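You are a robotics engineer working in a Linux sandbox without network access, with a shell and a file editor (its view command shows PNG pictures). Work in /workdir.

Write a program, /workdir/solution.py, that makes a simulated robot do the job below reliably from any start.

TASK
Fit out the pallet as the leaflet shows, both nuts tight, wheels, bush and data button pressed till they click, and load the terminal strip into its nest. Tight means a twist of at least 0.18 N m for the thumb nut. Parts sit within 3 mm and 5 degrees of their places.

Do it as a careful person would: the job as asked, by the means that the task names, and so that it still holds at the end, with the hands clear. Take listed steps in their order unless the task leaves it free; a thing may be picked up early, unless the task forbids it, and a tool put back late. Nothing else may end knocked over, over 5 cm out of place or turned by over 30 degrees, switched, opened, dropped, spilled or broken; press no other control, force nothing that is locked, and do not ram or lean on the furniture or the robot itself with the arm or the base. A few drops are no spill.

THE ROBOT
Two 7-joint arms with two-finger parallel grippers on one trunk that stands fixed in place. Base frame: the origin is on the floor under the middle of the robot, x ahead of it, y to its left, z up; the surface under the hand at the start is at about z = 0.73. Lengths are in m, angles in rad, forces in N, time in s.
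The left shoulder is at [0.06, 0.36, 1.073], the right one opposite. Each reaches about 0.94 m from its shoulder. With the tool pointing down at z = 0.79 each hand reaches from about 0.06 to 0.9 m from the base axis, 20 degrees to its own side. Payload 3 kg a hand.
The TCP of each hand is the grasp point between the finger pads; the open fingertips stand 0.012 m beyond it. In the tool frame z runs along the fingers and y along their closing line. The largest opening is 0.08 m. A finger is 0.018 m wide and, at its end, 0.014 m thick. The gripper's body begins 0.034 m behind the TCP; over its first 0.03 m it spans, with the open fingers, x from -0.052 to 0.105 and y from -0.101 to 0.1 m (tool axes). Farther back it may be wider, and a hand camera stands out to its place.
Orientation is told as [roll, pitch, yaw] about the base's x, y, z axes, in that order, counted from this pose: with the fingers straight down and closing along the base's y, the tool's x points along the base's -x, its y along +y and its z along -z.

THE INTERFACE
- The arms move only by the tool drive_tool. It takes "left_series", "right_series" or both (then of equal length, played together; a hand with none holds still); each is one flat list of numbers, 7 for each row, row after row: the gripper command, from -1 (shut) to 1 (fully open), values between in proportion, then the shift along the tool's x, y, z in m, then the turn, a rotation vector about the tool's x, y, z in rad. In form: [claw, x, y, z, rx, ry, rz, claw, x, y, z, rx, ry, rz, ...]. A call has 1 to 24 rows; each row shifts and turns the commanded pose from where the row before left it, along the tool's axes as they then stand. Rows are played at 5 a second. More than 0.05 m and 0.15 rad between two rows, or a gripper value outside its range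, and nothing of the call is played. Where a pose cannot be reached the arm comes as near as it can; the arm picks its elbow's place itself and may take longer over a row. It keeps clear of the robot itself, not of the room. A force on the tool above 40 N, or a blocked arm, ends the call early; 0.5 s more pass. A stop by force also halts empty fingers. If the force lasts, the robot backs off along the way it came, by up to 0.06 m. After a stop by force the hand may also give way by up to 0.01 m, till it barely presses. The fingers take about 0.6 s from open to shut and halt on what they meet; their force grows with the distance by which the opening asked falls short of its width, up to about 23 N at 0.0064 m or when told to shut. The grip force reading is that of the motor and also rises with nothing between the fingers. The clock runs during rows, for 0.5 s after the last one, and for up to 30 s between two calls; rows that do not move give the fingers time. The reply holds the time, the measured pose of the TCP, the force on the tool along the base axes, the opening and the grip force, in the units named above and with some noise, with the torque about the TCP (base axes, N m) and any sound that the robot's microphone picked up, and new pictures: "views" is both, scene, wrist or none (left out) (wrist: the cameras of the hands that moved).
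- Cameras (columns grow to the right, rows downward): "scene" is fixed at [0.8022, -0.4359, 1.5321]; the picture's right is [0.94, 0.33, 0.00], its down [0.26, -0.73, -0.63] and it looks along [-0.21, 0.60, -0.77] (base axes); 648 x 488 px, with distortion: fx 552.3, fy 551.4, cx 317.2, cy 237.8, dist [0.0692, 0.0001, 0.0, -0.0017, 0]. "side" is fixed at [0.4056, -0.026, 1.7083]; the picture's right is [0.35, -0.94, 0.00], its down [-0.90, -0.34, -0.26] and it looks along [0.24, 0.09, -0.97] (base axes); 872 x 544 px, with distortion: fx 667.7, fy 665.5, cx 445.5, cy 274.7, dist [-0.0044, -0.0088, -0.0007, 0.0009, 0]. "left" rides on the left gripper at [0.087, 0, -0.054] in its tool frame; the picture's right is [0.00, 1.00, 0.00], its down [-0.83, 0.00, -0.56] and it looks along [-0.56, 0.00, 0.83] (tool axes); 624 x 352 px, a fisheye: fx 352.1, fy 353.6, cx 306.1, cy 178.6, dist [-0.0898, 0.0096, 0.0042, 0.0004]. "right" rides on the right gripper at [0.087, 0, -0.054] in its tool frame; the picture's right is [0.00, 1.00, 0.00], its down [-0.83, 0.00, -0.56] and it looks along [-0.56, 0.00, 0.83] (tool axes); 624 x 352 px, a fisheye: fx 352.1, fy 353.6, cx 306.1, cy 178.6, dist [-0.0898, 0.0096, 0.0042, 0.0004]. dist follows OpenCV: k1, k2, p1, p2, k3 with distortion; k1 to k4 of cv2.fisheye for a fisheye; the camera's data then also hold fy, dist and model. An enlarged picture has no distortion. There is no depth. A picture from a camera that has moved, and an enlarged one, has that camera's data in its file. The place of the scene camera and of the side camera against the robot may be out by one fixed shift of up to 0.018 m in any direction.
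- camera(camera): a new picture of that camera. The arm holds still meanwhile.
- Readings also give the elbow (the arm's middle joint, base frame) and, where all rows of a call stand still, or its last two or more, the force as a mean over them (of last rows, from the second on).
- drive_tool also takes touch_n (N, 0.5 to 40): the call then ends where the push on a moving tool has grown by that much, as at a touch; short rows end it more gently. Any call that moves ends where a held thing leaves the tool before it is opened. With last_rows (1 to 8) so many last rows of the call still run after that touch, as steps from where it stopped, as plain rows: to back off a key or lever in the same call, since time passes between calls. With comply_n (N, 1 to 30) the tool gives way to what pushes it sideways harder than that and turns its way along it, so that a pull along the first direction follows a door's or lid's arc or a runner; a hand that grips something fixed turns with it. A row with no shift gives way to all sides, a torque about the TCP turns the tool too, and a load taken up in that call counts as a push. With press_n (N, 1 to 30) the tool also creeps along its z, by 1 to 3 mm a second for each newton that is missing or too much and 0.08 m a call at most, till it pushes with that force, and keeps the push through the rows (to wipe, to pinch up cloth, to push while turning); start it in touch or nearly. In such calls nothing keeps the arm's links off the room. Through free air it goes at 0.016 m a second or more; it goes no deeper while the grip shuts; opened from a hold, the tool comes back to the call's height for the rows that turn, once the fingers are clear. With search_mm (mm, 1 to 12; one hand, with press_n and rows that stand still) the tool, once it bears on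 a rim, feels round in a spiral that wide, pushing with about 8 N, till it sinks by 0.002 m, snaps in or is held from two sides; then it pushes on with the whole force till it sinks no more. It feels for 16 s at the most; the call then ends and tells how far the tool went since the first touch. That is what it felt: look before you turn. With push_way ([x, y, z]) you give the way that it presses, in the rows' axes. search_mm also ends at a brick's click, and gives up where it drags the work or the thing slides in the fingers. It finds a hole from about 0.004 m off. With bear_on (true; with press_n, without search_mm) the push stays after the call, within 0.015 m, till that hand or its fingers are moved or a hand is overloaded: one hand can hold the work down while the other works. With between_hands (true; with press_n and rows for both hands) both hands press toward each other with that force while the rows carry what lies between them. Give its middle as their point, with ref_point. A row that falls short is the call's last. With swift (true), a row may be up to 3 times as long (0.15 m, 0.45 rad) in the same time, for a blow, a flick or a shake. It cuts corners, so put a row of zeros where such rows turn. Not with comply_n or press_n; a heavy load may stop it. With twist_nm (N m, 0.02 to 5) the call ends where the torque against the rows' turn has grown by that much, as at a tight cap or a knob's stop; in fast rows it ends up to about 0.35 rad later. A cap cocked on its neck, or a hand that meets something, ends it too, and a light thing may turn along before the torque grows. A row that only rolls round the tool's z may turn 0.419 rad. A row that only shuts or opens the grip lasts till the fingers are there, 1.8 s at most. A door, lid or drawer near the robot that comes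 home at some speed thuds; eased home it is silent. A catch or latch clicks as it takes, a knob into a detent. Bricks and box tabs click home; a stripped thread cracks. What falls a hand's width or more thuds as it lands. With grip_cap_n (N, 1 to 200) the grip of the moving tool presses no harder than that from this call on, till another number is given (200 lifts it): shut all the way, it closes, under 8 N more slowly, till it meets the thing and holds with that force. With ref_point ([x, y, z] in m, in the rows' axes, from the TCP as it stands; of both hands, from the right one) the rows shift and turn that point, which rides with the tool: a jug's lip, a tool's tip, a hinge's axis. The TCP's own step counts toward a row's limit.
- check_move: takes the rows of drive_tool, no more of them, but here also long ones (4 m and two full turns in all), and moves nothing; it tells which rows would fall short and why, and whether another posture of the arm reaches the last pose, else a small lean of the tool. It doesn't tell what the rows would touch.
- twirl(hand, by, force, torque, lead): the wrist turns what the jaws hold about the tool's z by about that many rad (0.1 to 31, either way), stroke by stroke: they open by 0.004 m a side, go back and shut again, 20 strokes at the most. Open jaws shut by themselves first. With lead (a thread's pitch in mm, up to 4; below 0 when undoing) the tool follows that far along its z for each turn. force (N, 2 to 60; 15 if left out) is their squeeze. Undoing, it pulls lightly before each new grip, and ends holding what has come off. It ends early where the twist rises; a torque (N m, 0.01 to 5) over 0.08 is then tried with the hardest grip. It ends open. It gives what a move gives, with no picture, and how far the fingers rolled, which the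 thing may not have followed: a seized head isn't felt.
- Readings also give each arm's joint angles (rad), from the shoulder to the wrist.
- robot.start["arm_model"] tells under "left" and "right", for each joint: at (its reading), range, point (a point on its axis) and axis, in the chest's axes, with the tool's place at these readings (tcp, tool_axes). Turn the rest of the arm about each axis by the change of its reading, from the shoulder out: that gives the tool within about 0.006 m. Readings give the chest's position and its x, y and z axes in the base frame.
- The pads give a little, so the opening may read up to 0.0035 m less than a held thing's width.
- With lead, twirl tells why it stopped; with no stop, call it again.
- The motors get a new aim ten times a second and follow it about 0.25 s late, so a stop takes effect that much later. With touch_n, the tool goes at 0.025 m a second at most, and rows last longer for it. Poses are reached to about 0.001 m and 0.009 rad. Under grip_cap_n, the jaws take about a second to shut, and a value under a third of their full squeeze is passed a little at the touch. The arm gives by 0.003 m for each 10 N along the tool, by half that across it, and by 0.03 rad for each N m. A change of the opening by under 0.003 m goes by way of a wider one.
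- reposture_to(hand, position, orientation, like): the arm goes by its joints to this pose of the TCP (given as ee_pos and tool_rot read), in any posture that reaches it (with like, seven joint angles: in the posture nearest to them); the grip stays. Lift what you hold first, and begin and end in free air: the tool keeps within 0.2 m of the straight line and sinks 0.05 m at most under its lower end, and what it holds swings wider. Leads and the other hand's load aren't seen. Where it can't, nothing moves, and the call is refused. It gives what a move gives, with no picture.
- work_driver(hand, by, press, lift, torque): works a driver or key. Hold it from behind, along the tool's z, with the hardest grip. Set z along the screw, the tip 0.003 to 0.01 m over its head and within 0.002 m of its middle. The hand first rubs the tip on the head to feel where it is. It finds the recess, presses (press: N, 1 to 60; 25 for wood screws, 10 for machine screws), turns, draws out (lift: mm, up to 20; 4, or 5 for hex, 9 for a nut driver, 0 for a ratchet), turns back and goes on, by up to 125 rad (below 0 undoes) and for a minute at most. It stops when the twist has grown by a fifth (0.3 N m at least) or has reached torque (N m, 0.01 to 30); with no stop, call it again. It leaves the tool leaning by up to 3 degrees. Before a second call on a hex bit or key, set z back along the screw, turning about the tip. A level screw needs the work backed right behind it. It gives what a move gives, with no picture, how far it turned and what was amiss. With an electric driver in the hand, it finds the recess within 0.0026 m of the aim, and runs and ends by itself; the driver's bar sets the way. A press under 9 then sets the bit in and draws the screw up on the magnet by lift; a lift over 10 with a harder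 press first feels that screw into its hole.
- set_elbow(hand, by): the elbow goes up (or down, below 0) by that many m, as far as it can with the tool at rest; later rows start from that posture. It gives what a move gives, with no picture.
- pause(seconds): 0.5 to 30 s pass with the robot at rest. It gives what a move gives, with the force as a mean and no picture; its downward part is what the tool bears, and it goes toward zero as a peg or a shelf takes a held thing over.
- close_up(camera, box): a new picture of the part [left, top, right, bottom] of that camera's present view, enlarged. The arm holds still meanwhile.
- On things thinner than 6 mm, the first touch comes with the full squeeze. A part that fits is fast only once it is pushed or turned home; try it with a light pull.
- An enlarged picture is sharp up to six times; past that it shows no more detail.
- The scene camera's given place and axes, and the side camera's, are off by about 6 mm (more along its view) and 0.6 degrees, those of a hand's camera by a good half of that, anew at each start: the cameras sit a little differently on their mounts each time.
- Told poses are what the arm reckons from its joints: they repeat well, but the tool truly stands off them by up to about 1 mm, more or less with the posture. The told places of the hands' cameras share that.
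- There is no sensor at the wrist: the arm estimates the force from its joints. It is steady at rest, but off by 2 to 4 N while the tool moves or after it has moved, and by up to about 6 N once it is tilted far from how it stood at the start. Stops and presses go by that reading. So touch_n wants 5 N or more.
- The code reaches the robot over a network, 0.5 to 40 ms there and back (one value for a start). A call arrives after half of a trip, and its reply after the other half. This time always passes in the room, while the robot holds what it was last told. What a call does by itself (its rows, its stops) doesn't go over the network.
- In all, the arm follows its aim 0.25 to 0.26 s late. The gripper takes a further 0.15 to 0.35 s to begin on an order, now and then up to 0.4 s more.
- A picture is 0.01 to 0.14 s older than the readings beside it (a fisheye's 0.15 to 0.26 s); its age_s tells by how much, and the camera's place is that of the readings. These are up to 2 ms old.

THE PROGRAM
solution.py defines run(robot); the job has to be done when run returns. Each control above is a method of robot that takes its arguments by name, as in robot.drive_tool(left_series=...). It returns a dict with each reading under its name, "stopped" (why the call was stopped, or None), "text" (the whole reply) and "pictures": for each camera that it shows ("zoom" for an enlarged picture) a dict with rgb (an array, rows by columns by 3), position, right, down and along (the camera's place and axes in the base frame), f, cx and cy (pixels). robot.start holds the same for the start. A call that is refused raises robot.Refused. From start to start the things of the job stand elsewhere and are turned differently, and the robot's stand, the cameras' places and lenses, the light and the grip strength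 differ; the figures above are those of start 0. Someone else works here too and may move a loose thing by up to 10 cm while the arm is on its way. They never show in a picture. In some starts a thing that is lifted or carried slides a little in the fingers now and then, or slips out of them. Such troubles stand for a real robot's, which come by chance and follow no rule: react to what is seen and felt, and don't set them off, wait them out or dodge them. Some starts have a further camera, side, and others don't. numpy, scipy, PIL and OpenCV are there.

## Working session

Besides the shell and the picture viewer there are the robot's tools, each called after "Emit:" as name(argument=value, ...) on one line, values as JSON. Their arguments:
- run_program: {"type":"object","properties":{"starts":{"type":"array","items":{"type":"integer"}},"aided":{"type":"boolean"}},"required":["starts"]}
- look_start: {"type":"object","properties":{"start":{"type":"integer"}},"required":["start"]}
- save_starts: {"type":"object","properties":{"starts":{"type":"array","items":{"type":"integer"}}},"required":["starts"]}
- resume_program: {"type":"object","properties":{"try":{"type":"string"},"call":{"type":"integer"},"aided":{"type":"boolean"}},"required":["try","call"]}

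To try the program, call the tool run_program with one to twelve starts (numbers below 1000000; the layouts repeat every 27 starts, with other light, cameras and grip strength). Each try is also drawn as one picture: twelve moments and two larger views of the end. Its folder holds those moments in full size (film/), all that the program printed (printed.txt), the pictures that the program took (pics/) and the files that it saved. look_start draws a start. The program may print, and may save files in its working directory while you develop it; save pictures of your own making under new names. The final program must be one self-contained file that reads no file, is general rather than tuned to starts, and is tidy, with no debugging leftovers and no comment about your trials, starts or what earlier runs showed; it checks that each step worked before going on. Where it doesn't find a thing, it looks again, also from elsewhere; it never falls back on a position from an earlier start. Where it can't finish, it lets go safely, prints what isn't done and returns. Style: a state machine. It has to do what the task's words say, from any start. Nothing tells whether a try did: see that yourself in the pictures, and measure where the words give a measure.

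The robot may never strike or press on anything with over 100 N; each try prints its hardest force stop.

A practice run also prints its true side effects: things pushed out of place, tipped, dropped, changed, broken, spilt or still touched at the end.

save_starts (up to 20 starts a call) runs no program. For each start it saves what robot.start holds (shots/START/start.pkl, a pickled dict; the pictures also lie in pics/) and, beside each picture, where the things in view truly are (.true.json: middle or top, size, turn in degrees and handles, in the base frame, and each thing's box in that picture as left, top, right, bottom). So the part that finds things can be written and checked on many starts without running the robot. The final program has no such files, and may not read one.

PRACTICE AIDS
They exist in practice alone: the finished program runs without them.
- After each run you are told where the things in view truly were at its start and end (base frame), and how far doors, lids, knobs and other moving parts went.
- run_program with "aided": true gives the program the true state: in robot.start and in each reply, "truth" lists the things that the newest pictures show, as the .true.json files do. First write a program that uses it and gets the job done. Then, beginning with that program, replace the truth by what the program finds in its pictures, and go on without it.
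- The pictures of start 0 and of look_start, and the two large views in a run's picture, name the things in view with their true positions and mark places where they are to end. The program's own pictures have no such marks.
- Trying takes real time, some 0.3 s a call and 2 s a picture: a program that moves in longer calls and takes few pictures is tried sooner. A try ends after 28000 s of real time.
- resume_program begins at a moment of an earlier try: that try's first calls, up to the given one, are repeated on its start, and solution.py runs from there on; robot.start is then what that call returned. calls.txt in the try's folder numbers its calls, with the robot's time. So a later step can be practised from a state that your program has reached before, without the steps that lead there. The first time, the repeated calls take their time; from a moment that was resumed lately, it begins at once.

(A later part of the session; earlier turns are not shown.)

View /workdir/v/m.png

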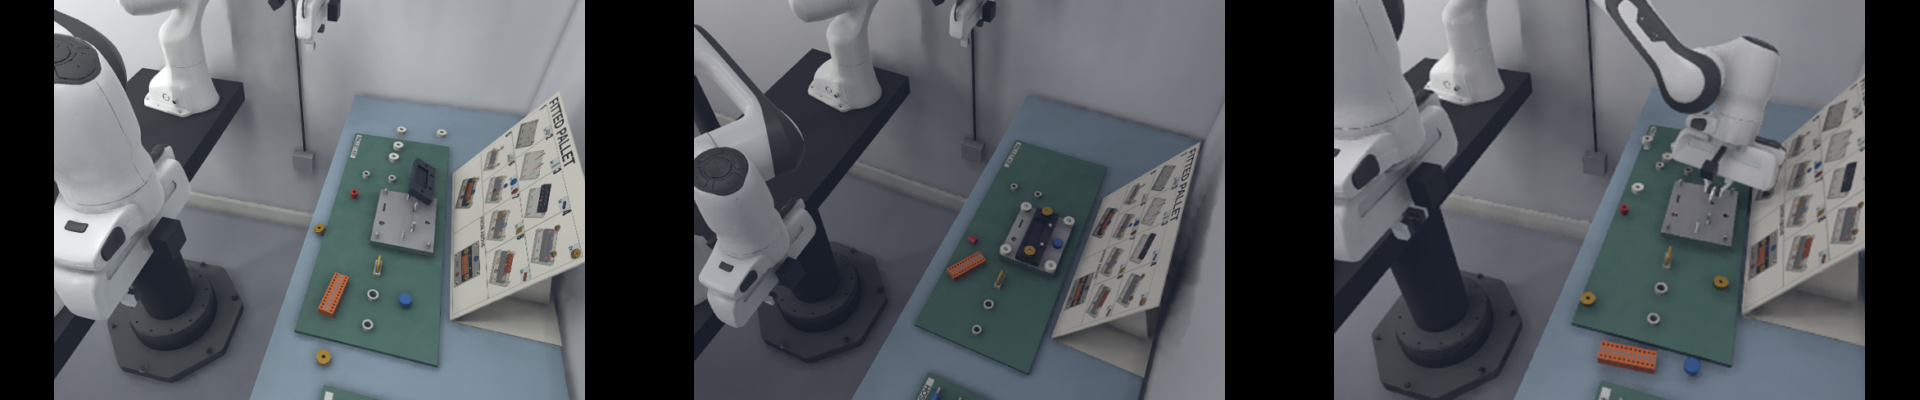

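```bash
cd /workdir && wc -l src/*.py && cat src/a_geometry.py src/d_arm.py
```

```text
  105 src/a_geometry.py
  236 src/b_shapes.py
  200 src/c_vision.py
  180 src/d_arm.py
  147 src/e_bench.py
  185 src/f_finding.py
  317 src/g_planning.py
  467 src/h_job.py
 1837 total
import itertools
import math
import re
from dataclasses import dataclass
from enum import Enum, auto
from functools import cache, cached_property

import cv2
import numpy as np
from scipy.ndimage import gaussian_filter1d
from scipy.optimize import linear_sum_assignment
from scipy.spatial.transform import Rotation

MM = 0.001
DEG = math.pi / 180
UP = np.array([0.0, 0.0, 1.0])
HANDS = ("left", "right")


# ---------------------------------------------------------------- rigid poses

def turn(vector):
    """Rotation matrix of a rotation vector."""
    return cv2.Rodrigues(np.asarray(vector, float))[0]


def turn_vector(rotation):
    return Rotation.from_matrix(rotation).as_rotvec()


def about_x(angle):
    return turn([angle, 0, 0])


def about_y(angle):
    return turn([0, angle, 0])


def about_z(angle):
    return turn([0, 0, angle])


def pose(position=(0, 0, 0), rotation=None):
    matrix = np.eye(4)
    matrix[:3, 3] = position
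    if rotation is not None:
        matrix[:3, :3] = rotation
    return matrix


def inverse(p):
    return pose(-p[:3, :3].T @ p[:3, 3], p[:3, :3].T)


def apply(p, points):
    return np.asarray(points) @ p[:3, :3].T + p[:3, 3]


def shifted(p, vector):
    return pose(p[:3, 3] + vector, p[:3, :3])


def raised(p, height):
    return shifted(p, height * UP)


def unit(vector):
    return vector / (np.linalg.norm(vector, axis=-1, keepdims=True) + 1e-12)


def square_to(vector, axis):
    """The part of the vector that is square to a unit axis."""
    return vector - (vector * axis).sum(-1, keepdims=True) * axis


def wrap(angle):
    return (angle + math.pi) % (2 * math.pi) - math.pi


def yaw_of(p):
    return math.atan2(p[1, 0], p[0, 0])


def angle_between(a, b):
    return math.acos(np.clip(unit(a) @ unit(b), -1, 1))


def swing(a, b):
    """Smallest rotation that takes direction a to direction b."""
    axis = np.cross(a, b)
    if np.linalg.norm(axis) < 1e-9:
        axis = np.cross(a, [1, 0, 0] if abs(a[0]) < 0.9 else [0, 1, 0])
    return turn(unit(axis) * angle_between(a, b))


def distance(p, q):
    return float(np.linalg.norm(p[:3, 3] - q[:3, 3]))


TOOL_DOWN = np.diag([-1.0, 1.0, -1.0])


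def tool_rotation(yaw, lean=0.0):
    """Fingers down, turned by yaw; a positive lean tips the hand toward its camera's side."""
    return about_z(yaw) @ about_y(-lean) @ TOOL_DOWN


# ---------------------------------------------------------------- the arms

class Mishap(Exception):
    """A step did not work out; the state machine takes stock and goes on from there."""


WRIST_BEHIND, WRIST_ASIDE = 0.207, 0.088
UPPER_ARM, FOREARM = 0.327, 0.393
LONGEST_SHIFT, LONGEST_TURN, LONGEST_ROLL, MOST_ROWS = 0.045, 0.14, 0.4, 24
GIVE_PER_NEWTON = 0.3 * MM


class Arm:
    """One arm: where it stands, where it was told to go, what it reaches, and its camera."""

    def __init__(self, robot, hand, readings):
        self.robot, self.hand, self.readings = robot, hand, readings
        self.side = 1 if hand == "left" else -1
        model = robot.start["arm_model"][hand]
        self.shoulder = np.array(robot.start["chest position"]) + model["point"][0]
        self.roll_range = model["range"][6]
        self.aim = self.pose
        self.claw = 1.0
        self.camera = View(robot.start["pictures"][hand])
        self.mount = inverse(self.pose) @ self.camera.told
        self.correction = np.eye(4)
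        self.home = pose((0.42, 0.4 * self.side, 1.03), TOOL_DOWN)

    @property
    def pose(self):
        rotation = Rotation.from_euler("xyz", self.readings[self.hand + "_tool_rot"]).as_matrix()
        return pose(self.readings[self.hand + "_ee_pos"], rotation @ TOOL_DOWN)

    @property
    def opening(self):
        return self.readings[self.hand + "_opening"]

    @property
    def twist(self):
        return self.readings[self.hand + "_ft_torque"][2]

    def posture(self, poses):
        """For tool poses, with the elbow up: the reach to spare, the last joint's angle and the wrist's place."""
        axis = poses[:, :3, 2]
        flange, elbow = poses[:, :3, 3] - WRIST_BEHIND * axis, self.shoulder
        for _ in range(3):
            aside = unit(square_to(elbow - flange, axis))
            wrist = flange + WRIST_ASIDE * aside
            span = np.linalg.norm(wrist - self.shoulder, axis=1, keepdims=True)
            along = np.minimum((UPPER_ARM ** 2 - FOREARM ** 2 + span ** 2) / (2 * span), UPPER_ARM)
            outward = (wrist - self.shoulder) / span
            elbow = self.shoulder + along * outward + np.sqrt(UPPER_ARM ** 2 - along ** 2) * unit(square_to(UP, outward))
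        inward = unit(square_to(self.shoulder - flange, UP))
        bent = ((unit(wrist - elbow) * axis).sum(1) < math.cos(20 * DEG)) & ((aside * inward).sum(1) > 0.3)
        roll = self.side * np.arctan2((aside * poses[:, :3, 1]).sum(1), (aside * poses[:, :3, 0]).sum(1))
        middle = np.mean(self.roll_range)
        return np.where(bent, UPPER_ARM + FOREARM - span[:, 0], -1), middle + wrap(roll - middle), wrist

    def bearing(self, point):
        return math.atan2(point[1] - self.shoulder[1], point[0] - self.shoulder[0])

    def way(self, goal, shares):
        """Poses on the straight way to the goal, turning the way round that the last joint allows."""
        ends = []
        for end in (self.aim, goal):
            lean = swing(-UP, end[:3, 2])
            _, (roll,), (wrist,) = self.posture(end[None])
            about = self.bearing(wrist) + self.side * roll
            yaw = about + wrap(yaw_of(lean.T @ end[:3, :3] @ TOOL_DOWN) - about)
            ends.append(np.r_[end[:3, 3], turn_vector(lean), yaw])
        steps = (ends[0] + share * (ends[1] - ends[0]) for share in shares)
        return np.array([pose(step[:3], turn(step[3:6]) @ tool_rotation(step[6])) for step in steps])

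    def note(self, reply):
        """Keeps the readings of a reply and counts the clicks heard."""
        self.readings.update({key: value for key, value in reply.items() if key.startswith(HANDS)})
        self.readings["clicks"] += len(re.findall(r"heard: .*(snap|click)", reply["text"]))
        return reply

    def set_opening(self, width):
        self.claw = float(np.clip(width / 0.04 - 1, -1, 1))

    def still(self, count):
        return [[self.claw] + [0.0] * 6] * count

    def rows_to(self, goal, step=LONGEST_SHIFT, turn_step=LONGEST_TURN):
        """Rows that take the commanded pose straight to the goal."""
        start, rows = self.aim, []
        change = difference(goal, start)
        count = max(1, math.ceil(np.linalg.norm(change[:3]) / step), math.ceil(np.linalg.norm(change[3:]) / turn_step))
        for index in range(1, count + 1):
            local = inverse(self.aim) @ nudged(start, change * index / count)
            rows += self.own_rows([np.r_[local[:3, 3], turn_vector(local[:3, :3])]])
        return rows

    def rows_back(self, start):
        """Rows that undo a roll of up to half a turn about the tool's z, and end at the start."""
        angle = wrap(yaw_of(inverse(start) @ self.aim) - math.pi / 2) + math.pi / 2
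        count = math.ceil(abs(angle) / LONGEST_ROLL + 1e-6)
        rows = self.own_rows([[0, 0, 0, 0, 0, -angle / count]] * count)
        return rows + self.rows_to(start)

    def own_rows(self, steps):
        """Rows for shifts and turns along the tool's own axes."""
        steps = np.round(steps, 4)
        for step in steps:
            self.aim = self.aim @ pose(step[:3], turn(step[3:]))
        return [[self.claw, *step] for step in steps.tolist()]

    def play(self, rows, **options):
        """Plays rows. Returns whether they were stopped as the options ask; any other stop is a mishap."""
        for first in range(0, len(rows), MOST_ROWS):
            series = [number for row in rows[first:first + MOST_ROWS] for number in row]
            reply = self.note(self.robot.drive_tool(**{self.hand + "_series": series}, **options))
            stop = reply["stopped"] or ("out of reach" if "out of reach" in reply["text"] else None)
            if stop or "press_n" in options:
                self.aim = self.pose
            if stop and not (options and re.search("asked|sank|feel|felt|search", stop)):
                raise Mishap(f"the {self.hand} arm was {stop}")
            if stop:
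                return True
        return False

    def move(self, *goals, step=LONGEST_SHIFT, settle=0):
        """Moves through free air, then rests for some rows."""
        self.play([row for goal in goals for row in self.rows_to(goal, step)] + self.still(settle))
        if settle:
            error = difference(self.pose, self.aim)
            self.aim = nudged(self.aim, error * (1 if np.linalg.norm(error[:3]) > 1.5 * MM else 0.3))

    def feel_to(self, goal, force, step=0.004):
        """Moves to the goal unless something pushes back with that force first. Returns whether it did."""
        way = unit(difference(goal, self.aim)[:3])
        touched = self.play(self.rows_to(goal, step), touch_n=force)
        if touched:
            self.aim = shifted(goal, way * (way @ difference(self.pose, goal)[:3]))
        return touched

    def push_down(self, height, force):
        """Goes straight down to bear with that force on something expected at that height."""
        depth = max(self.aim[2, 3] - height, 0) + force * GIVE_PER_NEWTON + 2 * MM
        return self.feel_to(raised(self.aim, -depth), force, step=0.003)

    def work_fingers(self, width):
        self.set_opening(width)
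        self.play(self.still(1))

    def looking_at(self, point, reach, rotation):
        """The tool's pose, turned so, that has the point in the middle of the picture at that distance."""
        return pose(point - rotation @ apply(self.mount, [0, 0, reach]), rotation)

    def view_of(self, picture, screens=()):
        view = View(picture, self.correction)
        view.screens = [(hand_shape(self.opening), self.pose), *screens]
        return view

    def overview(self):
        return self.view_of(self.robot.camera(camera=self.hand)["pictures"][self.hand])

    def close_up(self, point, radius, screens=()):
        """An enlarged picture of a ball round the point, with the things that may hide some of it."""
        camera = self.camera
        local = apply(inverse(self.pose @ self.mount @ self.correction), [point])
        half = np.clip(radius / np.linalg.norm(local) * camera.focal[0], 52, camera.size[1] / 2)
        middle = np.clip(pixels_of(local, camera.focal, camera.centre, camera.lens)[0], half, camera.size - half)
        box = np.r_[middle - half, middle + half].round().astype(int).tolist()
        return self.view_of(self.robot.close_up(camera=self.hand, box=box)["pictures"]["zoom"], screens)


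def move_together(arms, shift, step):
    """Shifts both hands alike."""
    rows = {arm.hand + "_series": arm.rows_to(shifted(arm.aim, shift), step) + arm.still(1) for arm in arms}
    count = max(map(len, rows.values()))
    series = {key: sum(own + own[-1:] * (count - len(own)), []) for key, own in rows.items()}
    if arms[0].note(arms[0].robot.drive_tool(**series))["stopped"]:
        for arm in arms:
            arm.aim = arm.pose
        raise Mishap("the hands were stopped as they moved together")
```

```bash
cd /workdir && cat src/e_bench.py
```

```text
# ---------------------------------------------------------------- what stands on the table

TABLE_TOP = 0.73
BOARD_TOP = TABLE_TOP + BOARD_THICKNESS * MM
PLATE_TOP = BOARD_TOP + PLATE_THICKNESS * MM
PALLET, BOARD, HOLDERS = pallet_shape(), board_shape(), holders_shape()
LEAFLET, SURROUNDINGS = leaflet_shape(), surroundings_shape()
BOARD_SLAB = Shape(10).block(*BOARD_HALF, -BOARD_THICKNESS, 0)
ROUND = 24


@dataclass(frozen=True, eq=False)
class Kind:
    """A sort of part. Lengths are in mm, in its own frame, where z is up once it is fitted."""
    name: str
    shape: Shape
    colour: str
    spins: int     # how many turns about z leave it looking the same
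    width: float   # along x, where it is gripped
    floor: float   # the fingers stay above this z
    seats: tuple   # its places on the pallet
    seated: float  # its origin's height over the plate there
    travel: float  # how far it slides from the first touch to there
    clicks: bool = False
    reversible: bool = False
    rights_itself: float = 0  # let go at this many degrees from upright, it surely ends upright

    @cached_property
    def radius(self):
        return np.linalg.norm(np.vstack(self.shape.hulls()), axis=1).max()


DOWEL = Kind("dowel", dowel_shape(), "grey", ROUND, 8, -3, DOWEL_HOLES, 8.4, 9, reversible=True)
NEST = Kind("nest", nest_shape(), "black", 1, 56, -8, ((0, 0),), 8.1, 29)
NUT = Kind("thumb nut", nut_shape(), "yellow", ROUND, 26, -6, STUDS, 32.3, 7, rights_itself=22)
WHEEL = Kind("wheel", wheel_shape(), "white", ROUND, 26, -6, POSTS, 8.7, 12, clicks=True, reversible=True, rights_itself=28)
BUTTON = Kind("data button", button_shape(), "blue", ROUND, 24, -5.5, (BUTTON_HOLE,), 6.2, 9, clicks=True, rights_itself=8)
BUSH = Kind("bush", bush_shape(), "red", ROUND, 18, -6, (BUSH_HOLE,), 6.7, 9, clicks=True, rights_itself=10)
FLAG = Kind("flag", flag_shape(), "yellow", 2, 4, 2, (FLAG_SLOT,), 8, 9, reversible=True)
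STRIP = Kind("terminal strip", strip_shape(), "orange", 2, 30, -2, (POCKET,), 18.7, 6)
LEAFLET_ORDER = (DOWEL, NEST, NUT, WHEEL, BUTTON, BUSH, FLAG, STRIP)


@dataclass(eq=False)
class Part:
    kind: Kind
    pose: np.ndarray
    score: float = 1.0

    @property
    def tilt(self):
        return angle_between(self.pose[:3, 2], UP)


@dataclass(eq=False)
class Seat:
    """A place on the pallet, and how far the work there has got."""
    kind: Kind
    at: tuple
    height: float
    filled: bool = False
    done: bool = False

    def on(self, pallet):
        return pallet @ pose(np.array([*self.at, self.height]) * MM)


class Terrain:
    """The height of whatever stands at each spot of the table."""
    CORNER = np.array([0.35, -0.65])
    CELLS = (850, 1450)

    def __init__(self, things):
        self.heights = np.full(self.CELLS, TABLE_TOP, np.float32)
        hulls = [apply(where, hull) for shape, where in things for hull in shape.hulls()]
        for hull in sorted(hulls, key=lambda corners: corners[:, 2].max()):
            outline = cv2.convexHull(((hull[:, 1::-1] - self.CORNER[::-1]) / MM).round().astype(np.int32))
            cv2.fillConvexPoly(self.heights, outline, float(hull[:, 2].max()))
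        self.widened = {0: self.heights}

    def under(self, points, margin=0):
        """The greatest height within margin mm of each point; with a margin below 0, the least."""
        if margin not in self.widened:
            spread, square = (cv2.dilate if margin > 0 else cv2.erode), round(0.41 * abs(margin))
            self.widened[margin] = spread(spread(self.heights, np.ones((2 * square + 1,) * 2, np.uint8)),
                                          cv2.getStructuringElement(cv2.MORPH_CROSS, (3, 3)),
                                          iterations=abs(margin) - square)
        cell = np.clip(((points[..., :2] - self.CORNER) / MM + 0.5).astype(int), 0, np.array(self.CELLS) - 1)
        return self.widened[margin][cell[..., 0], cell[..., 1]]

    def gap(self, points, margin=0):
        return (points[..., 2] - self.under(points, margin)).min(-1)


class Bench:
    """All that is known of the table."""

    def __init__(self):
        self.board = self.pallet = self.leaflet = None
        self.loose = []
        self.seats = [Seat(kind, at, kind.seated) for kind in LEAFLET_ORDER for at in kind.seats]

    def fitted(self, without=None):
        return [(seat.kind.shape, seat.on(self.pallet)) for seat in self.seats if seat.filled and seat is not without]

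    def holders(self):
        """The kinds that stand in holders on the board, each with its pose there."""
        places = [(DOWEL, (*at, 18)) for at in DOWEL_HOLDERS] + [(FLAG, (*FLAG_HOLDER, 17))]
        return [(kind, self.board @ pose(np.array(place) * MM)) for kind, place in places]

    def near_things(self, without=None):
        """What stands on the board, less one part or seat."""
        loose = [(part.kind.shape, part.pose) for part in self.loose if part is not without]
        return [(HOLDERS, self.board), (PALLET, self.pallet)] + self.fitted(without) + loose

    def things(self, without=None):
        if self.board is None:
            return []
        return [(BOARD_SLAB, self.board), (LEAFLET, self.leaflet), (SURROUNDINGS, self.board)] + self.near_things(without)

    def open_seats(self, kind):
        return [seat for seat in self.seats if seat.kind is kind and not seat.filled]

    def parts(self, kind):
        return [part for part in self.loose if part.kind is kind]

    def missing(self):
        """The kinds of which fewer parts are known than are still needed."""
        return [kind for kind in LEAFLET_ORDER if len(self.parts(kind)) < len(self.open_seats(kind))]

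    def enter(self, part):
        """Notes a part. Of two that would stand in one place, or of too many, the less clear is dropped."""
        kept = []
        for other in sorted([*self.loose, part], key=lambda known: -known.score):
            apart = all(distance(other.pose, known.pose) > 0.3 * (other.kind.width + known.kind.width) * MM for known in kept)
            if apart and sum(known.kind is other.kind for known in kept) < len(self.open_seats(other.kind)):
                kept.append(other)
        self.loose = kept

    def terrain(self, without=None, more=()):
        return Terrain(self.things(without) + list(more))

    def ground(self):
        """What a loose part can lie on."""
        return Terrain([(BOARD_SLAB, self.board), (PALLET, self.pallet)] + self.fitted())
```

```bash
cd /workdir && cat src/g_planning.py
```

```text
# ---------------------------------------------------------------- planning grips and ways

PAD_POINT, PAD_TIP, PAD_HALF = 6, 12.5, 9  # mm: the point of the pad that takes a part, its end, its half width
PICK_PLAYS, RELEASE_PLAY = (5, 2), 2.5     # mm between each open finger and the part
LEAST_SPARE_REACH = 0.012
ROLL_MARGIN = 0.45
RELAY_COST = 5


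def box_skin(low, high, spacing):
    """Points on the faces of a box given in mm."""
    lines = [np.linspace(a, b, math.ceil((b - a) / spacing) + 1) for a, b in zip(low, high)]
    grid = np.stack(np.meshgrid(*lines), -1).reshape(-1, 3)
    return grid[((grid == low) | (grid == high)).any(1)] * MM


# The hand's body, the box on its back, the camera with its bracket, and the last link, in the tool frame.
HAND_SKIN = np.vstack([box_skin((-20, -101, -90), (20, 101, -34), 14), box_skin((-52, -42, -95), (-24, 42, -60), 14),
                       box_skin((20, -15, -95), (75, 15, -66), 15), box_skin((70, -24, -72), (98, 24, -54), 14),
                       box_skin((80, -24, -100), (112, 24, -74), 16), box_skin((-40, -40, -230), (40, 40, -100), 40)])
WRIST_SKIN = 0.07 * unit(np.array([p for p in itertools.product((-1, 0, 1), repeat=3) if any(p)], float))


@cache
def finger_skin(width, play):
    """The room that the fingers take between holding that width and standing off it by play."""
    one = np.vstack([box_skin((-half, width / 2, near), (half, width / 2 + play + thickness, far), 4 if far > 10 else 7)
                     for near, far, thickness, half in FINGER_SECTIONS])
    return np.vstack([one, one * [1, -1, 1]])


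def carried(poses, points):
    """The points of the tool frame for each of many poses."""
    return points @ poses[:, :3, :3].transpose(0, 2, 1) + poses[:, None, :3, 3]


def pose_costs(arm, poses, terrain, fingers):
    """How awkward each tool pose is; infinite if it is out of reach or would hit something."""
    spare, roll, wrist = arm.posture(poses)
    low, high = arm.roll_range
    slant = np.abs(poses[:, 2, 1])
    possible = (spare > LEAST_SPARE_REACH) & (roll > low + ROLL_MARGIN) & (roll < high - ROLL_MARGIN) & (slant < 0.4)
    costs = np.where(possible & (poses[:, 2, 2] < -0.45),
                     60 * np.maximum(0.035 - spare, 0) + 0.25 * np.abs(roll) + 5 * slant, np.inf)
    left = np.flatnonzero(np.isfinite(costs))
    body = np.minimum(terrain.gap(carried(poses[left], HAND_SKIN), 7), terrain.gap(wrist[left, None] + WRIST_SKIN, 7))
    costs[left] += np.where(body < 3 * MM, np.inf, np.maximum(1.5 - body / 0.01, 0))
    left = np.flatnonzero(np.isfinite(costs))
    points = carried(poses[left], fingers)
    for margin, penalty in ((1, np.inf), (3, 2), (6, 0.7)):
        costs[left] += np.where(terrain.gap(points, margin) < 0.4 * MM, penalty, 0)
    return costs


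@dataclass
class Grip:
    """The tool's pose in a part's frame, and the width in mm that it then holds."""
    tool: np.ndarray
    width: float
    cost: float = 0.0
    onset: np.ndarray = None  # the tool's pose as it shuts, if that tips the part
    firm: bool = True         # good enough to fit the part with


def pad_depth(lean):
    """How far in mm the lowest corner of a leaning finger lies under its pad's point."""
    return (PAD_TIP - PAD_POINT) * math.cos(lean) + PAD_HALF * abs(math.sin(lean))


def grip_pose(point, yaw, lean):
    """The tool's pose that has its pad's point at that point, given in mm."""
    rotation = tool_rotation(yaw, lean)
    return pose((np.array(point) - PAD_POINT * rotation[:, 2]) * MM, rotation)


def plain_grips(kind):
    """Grips across a part. Those that lean far serve where it lies on its side."""
    leans = {sign * lean for lean in (0, 10, 20, 30, 35, 40, 45, 50, 55, 60, 70, 80, 90) for sign in (-1, 1)}
    shifts = {NEST: (0, -20, 20, -40, 40), STRIP: (0, -12, 12)}.get(kind, (0,))
    sides = [(yaw, kind.width) for yaw in ((90, -90) if kind.spins == 1 else (90,))] + [(0, 26)] * (kind is FLAG)
    for (yaw, width), lean, shift, lift in itertools.product(sides, sorted(leans), shifts, (0, 2.5)):
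        if abs(lean) > 30 and (kind is NEST or shift):
            continue
        toward_hand = unit(square_to(-tool_rotation(yaw * DEG, lean * DEG)[:, 2], UP))
        when_lying = max(0, pad_depth((90 - abs(lean)) * DEG) + 1.3 - kind.width / 2) if abs(lean) >= 30 else 0
        for offset in {0, when_lying}:
            point = offset * toward_hand + [0, shift, kind.floor + 2 + pad_depth(lean * DEG) + lift]
            cost = abs(lean) / 12 + abs(shift) / 25 + lift / 2 + offset / 2 + 3 * (width != kind.width)
            yield Grip(grip_pose(point, yaw * DEG, lean * DEG), width, cost)


def reaching_grips(kind):
    """Grips that get at the strip or the nest where no plain one does: tipped over, or by a wall of the pocket."""
    if kind is STRIP:
        choices = [(0, 30, 0.5, tip) for tip in (-12, 12)]
    else:
        choices = [(x, width, 3, tip * np.sign(x)) for x, width in ((-25.25, 5.5), (18.25, 19.5)) for tip in (0, 6, 11)]
    for (x, width, floor, tip), yaw, shift, lean in itertools.product(choices, (90, -90), (0, -22, 22), (0, -15, 15)):
        if kind is STRIP or not lean:
            tool = grip_pose((x, shift, floor + pad_depth(lean * DEG)), yaw * DEG, lean * DEG)
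            pivot = pose(np.array([x - np.sign(tip) * width / 2 * (kind is NEST), 0, floor]) * MM)
            onset = pivot @ pose(rotation=about_y(tip * DEG)) @ inverse(pivot) @ tool
            yield Grip(tool, width, 4 + abs(tip) / 5 + abs(shift) / 22 + abs(lean) / 12, onset, firm=False)


def lengthwise_grips(kind):
    """Grips from end to end of a round part that lies on its side."""
    heights = kind.shape.skin[:, 2] / MM
    point = [max(0, pad_depth(0) + 1.3 - kind.width / 2), 0, (heights.max() + heights.min()) / 2]
    for side in (-1, 1):
        tool = pose(np.array(point) * MM, about_y(90 * DEG)) @ grip_pose((0, 0, 0), side * 90 * DEG, 0)
        yield Grip(tool, np.ptp(heights), 5, firm=False)


@cache
def grips_of(kind):
    """The ways to hold a part, the plainest first."""
    others = lengthwise_grips(kind) if kind.spins == ROUND else reaching_grips(kind) if kind is not FLAG else ()
    return sorted([*plain_grips(kind), *others], key=lambda grip: grip.cost)


def spun(kind, poses):
    """Each of the poses in all the turns that leave the part looking the same."""
    spins = np.array([pose(rotation=about_z(2 * math.pi * index / kind.spins)) for index in range(kind.spins)])
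    return (np.array(poses)[:, None] @ spins).reshape(-1, 4, 4)


def alike(kind, a, b):
    """Whether two poses of a part would do equally well or badly."""
    if kind.spins != ROUND:
        return turn_between(spun(kind, [a]), b).min() < 0.1
    return angle_between(a[:3, 2], b[:3, 2]) < 0.1 and (distance(a, b) < 0.05 or a[2, 2] < 0.5)


def turn_between(poses, other):
    return np.arccos(np.clip(((poses[:, :3, :3] * other[:3, :3]).sum((1, 2)) - 1) / 2, -1, 1))


@dataclass
class Move:
    """One arm takes a part with a grip and brings it to a target: its seat or a free spot."""
    arm: Arm
    part: Part
    grip: Grip
    pick: np.ndarray
    target: np.ndarray
    cost: float
    play: float
    seat: Seat = None


class Planner:
    """Chooses arms, grips and places. The more doubt, the more it strays from its first choice."""

    def __init__(self, arms, bench):
        self.arms, self.bench = arms, bench
        self.doubt = 0.0
        self.play = PICK_PLAYS[0]
        self.chance = np.random.default_rng(0)

    def best(self, arm, poses, terrain, fingers, turned_from, extra=0.0):
        """The cost and the index of the best of some tool poses."""
        costs = pose_costs(arm, poses, terrain, fingers) + extra + 0.5 * turn_between(poses, turned_from)
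        costs += self.doubt * self.chance.random(len(costs))
        return costs.min(), costs.argmin()

    def placing(self, arm, kind, grip, terrain, targets, turned_from):
        """The cost of bringing a held part to the best of the (pose, cost) targets, and that pose."""
        poses = spun(kind, [where for where, _ in targets])
        cost, index = self.best(arm, poses @ grip.tool, terrain, finger_skin(grip.width, RELEASE_PLAY), turned_from,
                                np.repeat([cost for _, cost in targets], kind.spins))
        return cost, poses[index]

    def moving(self, part, targets, terrain, seat=None):
        """The best way to take the part to one of the targets in one grip, or None."""
        best, poses = None, spun(part.kind, [part.pose])
        for grip, arm in itertools.product(grips_of(part.kind), self.arms):
            if not targets or (best and grip.cost >= best.cost):
                break
            if seat and not grip.firm:
                continue
            picks = poses @ (grip.tool if grip.onset is None else grip.onset)
            cost, index = self.best(arm, picks, terrain, finger_skin(grip.width, self.play), arm.aim)
            cost += grip.cost + 0.6 * (distance(arm.aim, arm.home) < 0.02)
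            if cost < (best.cost if best else np.inf):
                more, target = self.placing(arm, part.kind, grip, terrain, targets, picks[index])
                if cost + more < (best.cost if best else np.inf):
                    best = Move(arm, part, grip, picks[index], target, cost + more, self.play, seat)
        return best

    def fitting(self, part, seat, terrain):
        return self.moving(part, [(seat.on(self.bench.pallet), 0)], terrain, seat)

    def free_spots(self, part, rotations, keep_clear=()):
        """Poses at which the part could stand on the board with room round it, each with a cost."""
        bench, spots = self.bench, []
        terrain = bench.terrain(part, keep_clear)
        grid = apply(bench.board, np.array(list(itertools.product(range(-105, 106, 21), range(-280, 281, 28), [0]))) * MM)
        far = np.max([np.linalg.norm((grid - arm.shoulder)[:, :2], axis=1) for arm in self.arms], 0)
        for rotation in rotations:
            skin = part.kind.shape.skin @ rotation.T
            points = grid[:, None] + skin
            cramped = sum(penalty * (terrain.under(points, margin).max(1) > BOARD_TOP + MM)
                          for margin, penalty in ((8, 100), (18, 2), (30, 1)))
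            costs = cramped + 100 * (terrain.under(points, -8).min(1) < BOARD_TOP - MM) + 8 * np.maximum(far - 0.72, 0)
            costs = costs + np.linalg.norm(grid - part.pose[:3, 3], axis=1)
            spots += [(pose(grid[index] - skin[:, 2].min() * UP, rotation), costs[index])
                      for index in np.argsort(costs)[:30] if costs[index] < 100]
        return spots

    def upright_spots(self, part, keep_clear=()):
        if part.kind in (DOWEL, FLAG):
            return self.empty_holders(part)
        yaws = (0,) if part.kind.spins == ROUND else np.arange(0, 360 / part.kind.spins, 45)
        return self.free_spots(part, [about_z(yaw * DEG) for yaw in yaws], keep_clear)

    def empty_holders(self, part):
        taken = [other.pose for other in self.bench.loose if other is not part]
        return [(where, 0) for kind, where in self.bench.holders()
                if kind is part.kind and all(distance(where, other) > 0.012 for other in taken)]

    def stopovers(self, part, keep_clear):
        """Lists of targets for a part that cannot go to its seat at once, the most helpful list first."""
        yield self.upright_spots(part, keep_clear)
        turns = [about_z(yaw * DEG) for yaw in range(0, 360, 30)]
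        if part.kind.rights_itself and part.tilt > 30 * DEG:
            tilt = about_x(part.kind.rights_itself * DEG)
            yield [(where, cost + 2) for where, cost in self.free_spots(part, [t @ tilt for t in turns], keep_clear)[::3]]
        if part.tilt > 40 * DEG:
            on_side = about_x(90 * DEG) if part.kind.spins == ROUND else about_y(90 * DEG)
            yield [(where, cost + 5) for where, cost in self.free_spots(part, [t @ on_side for t in turns], keep_clear)[::3]]

    def relaying(self, part, seat, terrain, keep_clear=(), may_chain=True):
        """A move to a free spot from which the part gets on to the seat, if there is one; or None."""
        for spots in itertools.islice(self.stopovers(part, keep_clear), 3 if may_chain else 2):
            for _ in range(8):
                move = self.moving(part, spots, terrain)
                if not move:
                    break
                there = Part(part.kind, levelled(move.target))
                onward = seat and (self.fitting(there, seat, terrain) or may_chain and there.tilt > 40 * DEG
                                   and self.relaying(there, seat, terrain, may_chain=False))
                if onward or not seat:
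                    move.cost += RELAY_COST + (onward.cost if onward else 0)
                    return move
                spots = [(where, cost) for where, cost in spots if not alike(part.kind, where, move.target)]
        return None

    def fetching(self, part, seat, keep_clear=()):
        """The first move of the best way to get the part into the seat or, with no seat, out of the way."""
        terrain = self.bench.terrain(part)
        for self.play in PICK_PLAYS:
            moves = [seat and self.fitting(part, seat, terrain)]
            if not moves[0] or moves[0].cost > RELAY_COST + 3:
                moves.append(self.relaying(part, seat, terrain, keep_clear))
            if any(moves):
                break
        self.play = PICK_PLAYS[0]
        return min(filter(None, moves), key=lambda move: move.cost, default=None)

    def pairing(self, parts, seats):
        """Pairs of part and seat that make the least work in all, the easiest first."""
        costs = np.zeros((len(parts), len(seats)))
        for row, part in enumerate(parts if costs.size > 1 else []):
            terrain = self.bench.terrain(part)
            moves = (self.fitting(part, seat, terrain) for seat in seats)
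            costs[row] = [min(move.cost if move else np.inf, RELAY_COST + 6) for move in moves]
        pairs = sorted(zip(*linear_sum_assignment(costs)), key=lambda pair: costs[pair])
        return [(parts[row], seats[column]) for row, column in pairs]

    def viewpoint(self, arm, point, reach, turn_by):
        """A pose from which the arm's camera sees the point, as near to that distance and turn as may be."""
        choices = list(itertools.product((1, 1.15, 1.3), (1, 0.7, 0.4, 0), (0, 10, 20, 30)))
        poses = np.array([arm.looking_at(point, reach * farther, tool_rotation(arm.bearing(point) + turn_by * share, lean * DEG))
                          for farther, share, lean in choices])
        extra = np.array([5 * farther - 4 * share + lean / 20 for farther, share, lean in choices])
        costs = pose_costs(arm, poses, self.bench.terrain(), finger_skin(80, 0)) + extra
        return poses[costs.argmin()] if np.isfinite(costs.min()) else None

    def pallet_pull(self, spare):
        """How far the pallet has to come nearer for all its seats to be reached with that much to spare."""
        def reached(seat, pallet):
            point, lean = seat.on(pallet)[:3, 3], {NUT: 0, NEST: 3, STRIP: 3}.get(seat.kind, 18) * DEG
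            return any(arm.posture(pose(point, tool_rotation(arm.bearing(point), share * lean))[None])[0] > spare
                       for arm in self.arms for share in (0, 1))

        pulls = np.arange(0, 0.1, 0.005)
        return next((pull for pull in pulls if all(reached(seat, shifted(self.bench.pallet, [-pull, 0, 0]))
                                                   for seat in self.bench.seats)), pulls[-1])

    def post_grip(self, arm):
        """A grip on the pallet's front post on the arm's own side that leaves room for the other hand."""
        pallet, (x, y) = self.bench.pallet, POSTS[2]
        choices = list(itertools.product(range(60, 121, 15), (0, 10, 20, 30)))
        poses = np.array([pallet @ grip_pose((x, y * arm.side, 3 + pad_depth(lean * DEG)), -arm.side * yaw * DEG, lean * DEG)
                          for yaw, lean in choices])
        own_side = (arm.side * carried(inverse(pallet) @ poses, HAND_SKIN)[..., 1]).min(1) > 0.012
        terrain = Terrain([thing for thing in self.bench.things() if thing[0] is not PALLET])
        extra = np.where(own_side, [abs(yaw - 90) / 20 + lean / 30 for yaw, lean in choices], np.inf)
        cost, index = self.best(arm, poses, terrain, finger_skin(8, 8), arm.aim, extra)
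        return poses[index] if np.isfinite(cost) else None


def route(arm, goal, terrain, load=None):
    """Waypoints to the goal that lift the hand and its load, given as points in the tool frame, over all things."""
    fine = arm.way(goal, np.linspace(0, 1, 9))
    swept = sum(np.linalg.norm(difference(a, b)[3:]) for a, b in zip(fine, fine[1:]))
    count = max(1, math.ceil(max(distance(arm.aim, goal) / (0.85 * LONGEST_SHIFT), swept / (0.95 * LONGEST_TURN))))
    fine = arm.way(goal, np.linspace(0, 1, 3 * count + 1))
    points = np.vstack([HAND_SKIN, finger_skin(round(arm.opening / MM / 4) * 4, 10), *([] if load is None else [load])])
    heights = fine[:, 2, 3] + np.maximum(0.012 - terrain.gap(carried(fine, points), 7), 0)
    heights = np.minimum(np.maximum.accumulate(heights), np.maximum.accumulate(heights[::-1])[::-1])
    lifts = [(heights - fine[:, 2, 3])[max(index - 2, 0):index + 3].max() for index in range(0, len(fine), 3)]
    waypoints = [raised(waypoint, lift) for waypoint, lift in zip(fine[::3], lifts)]
    return waypoints[int(lifts[0] < MM):] + [goal] * int(lifts[-1] > 0)
```

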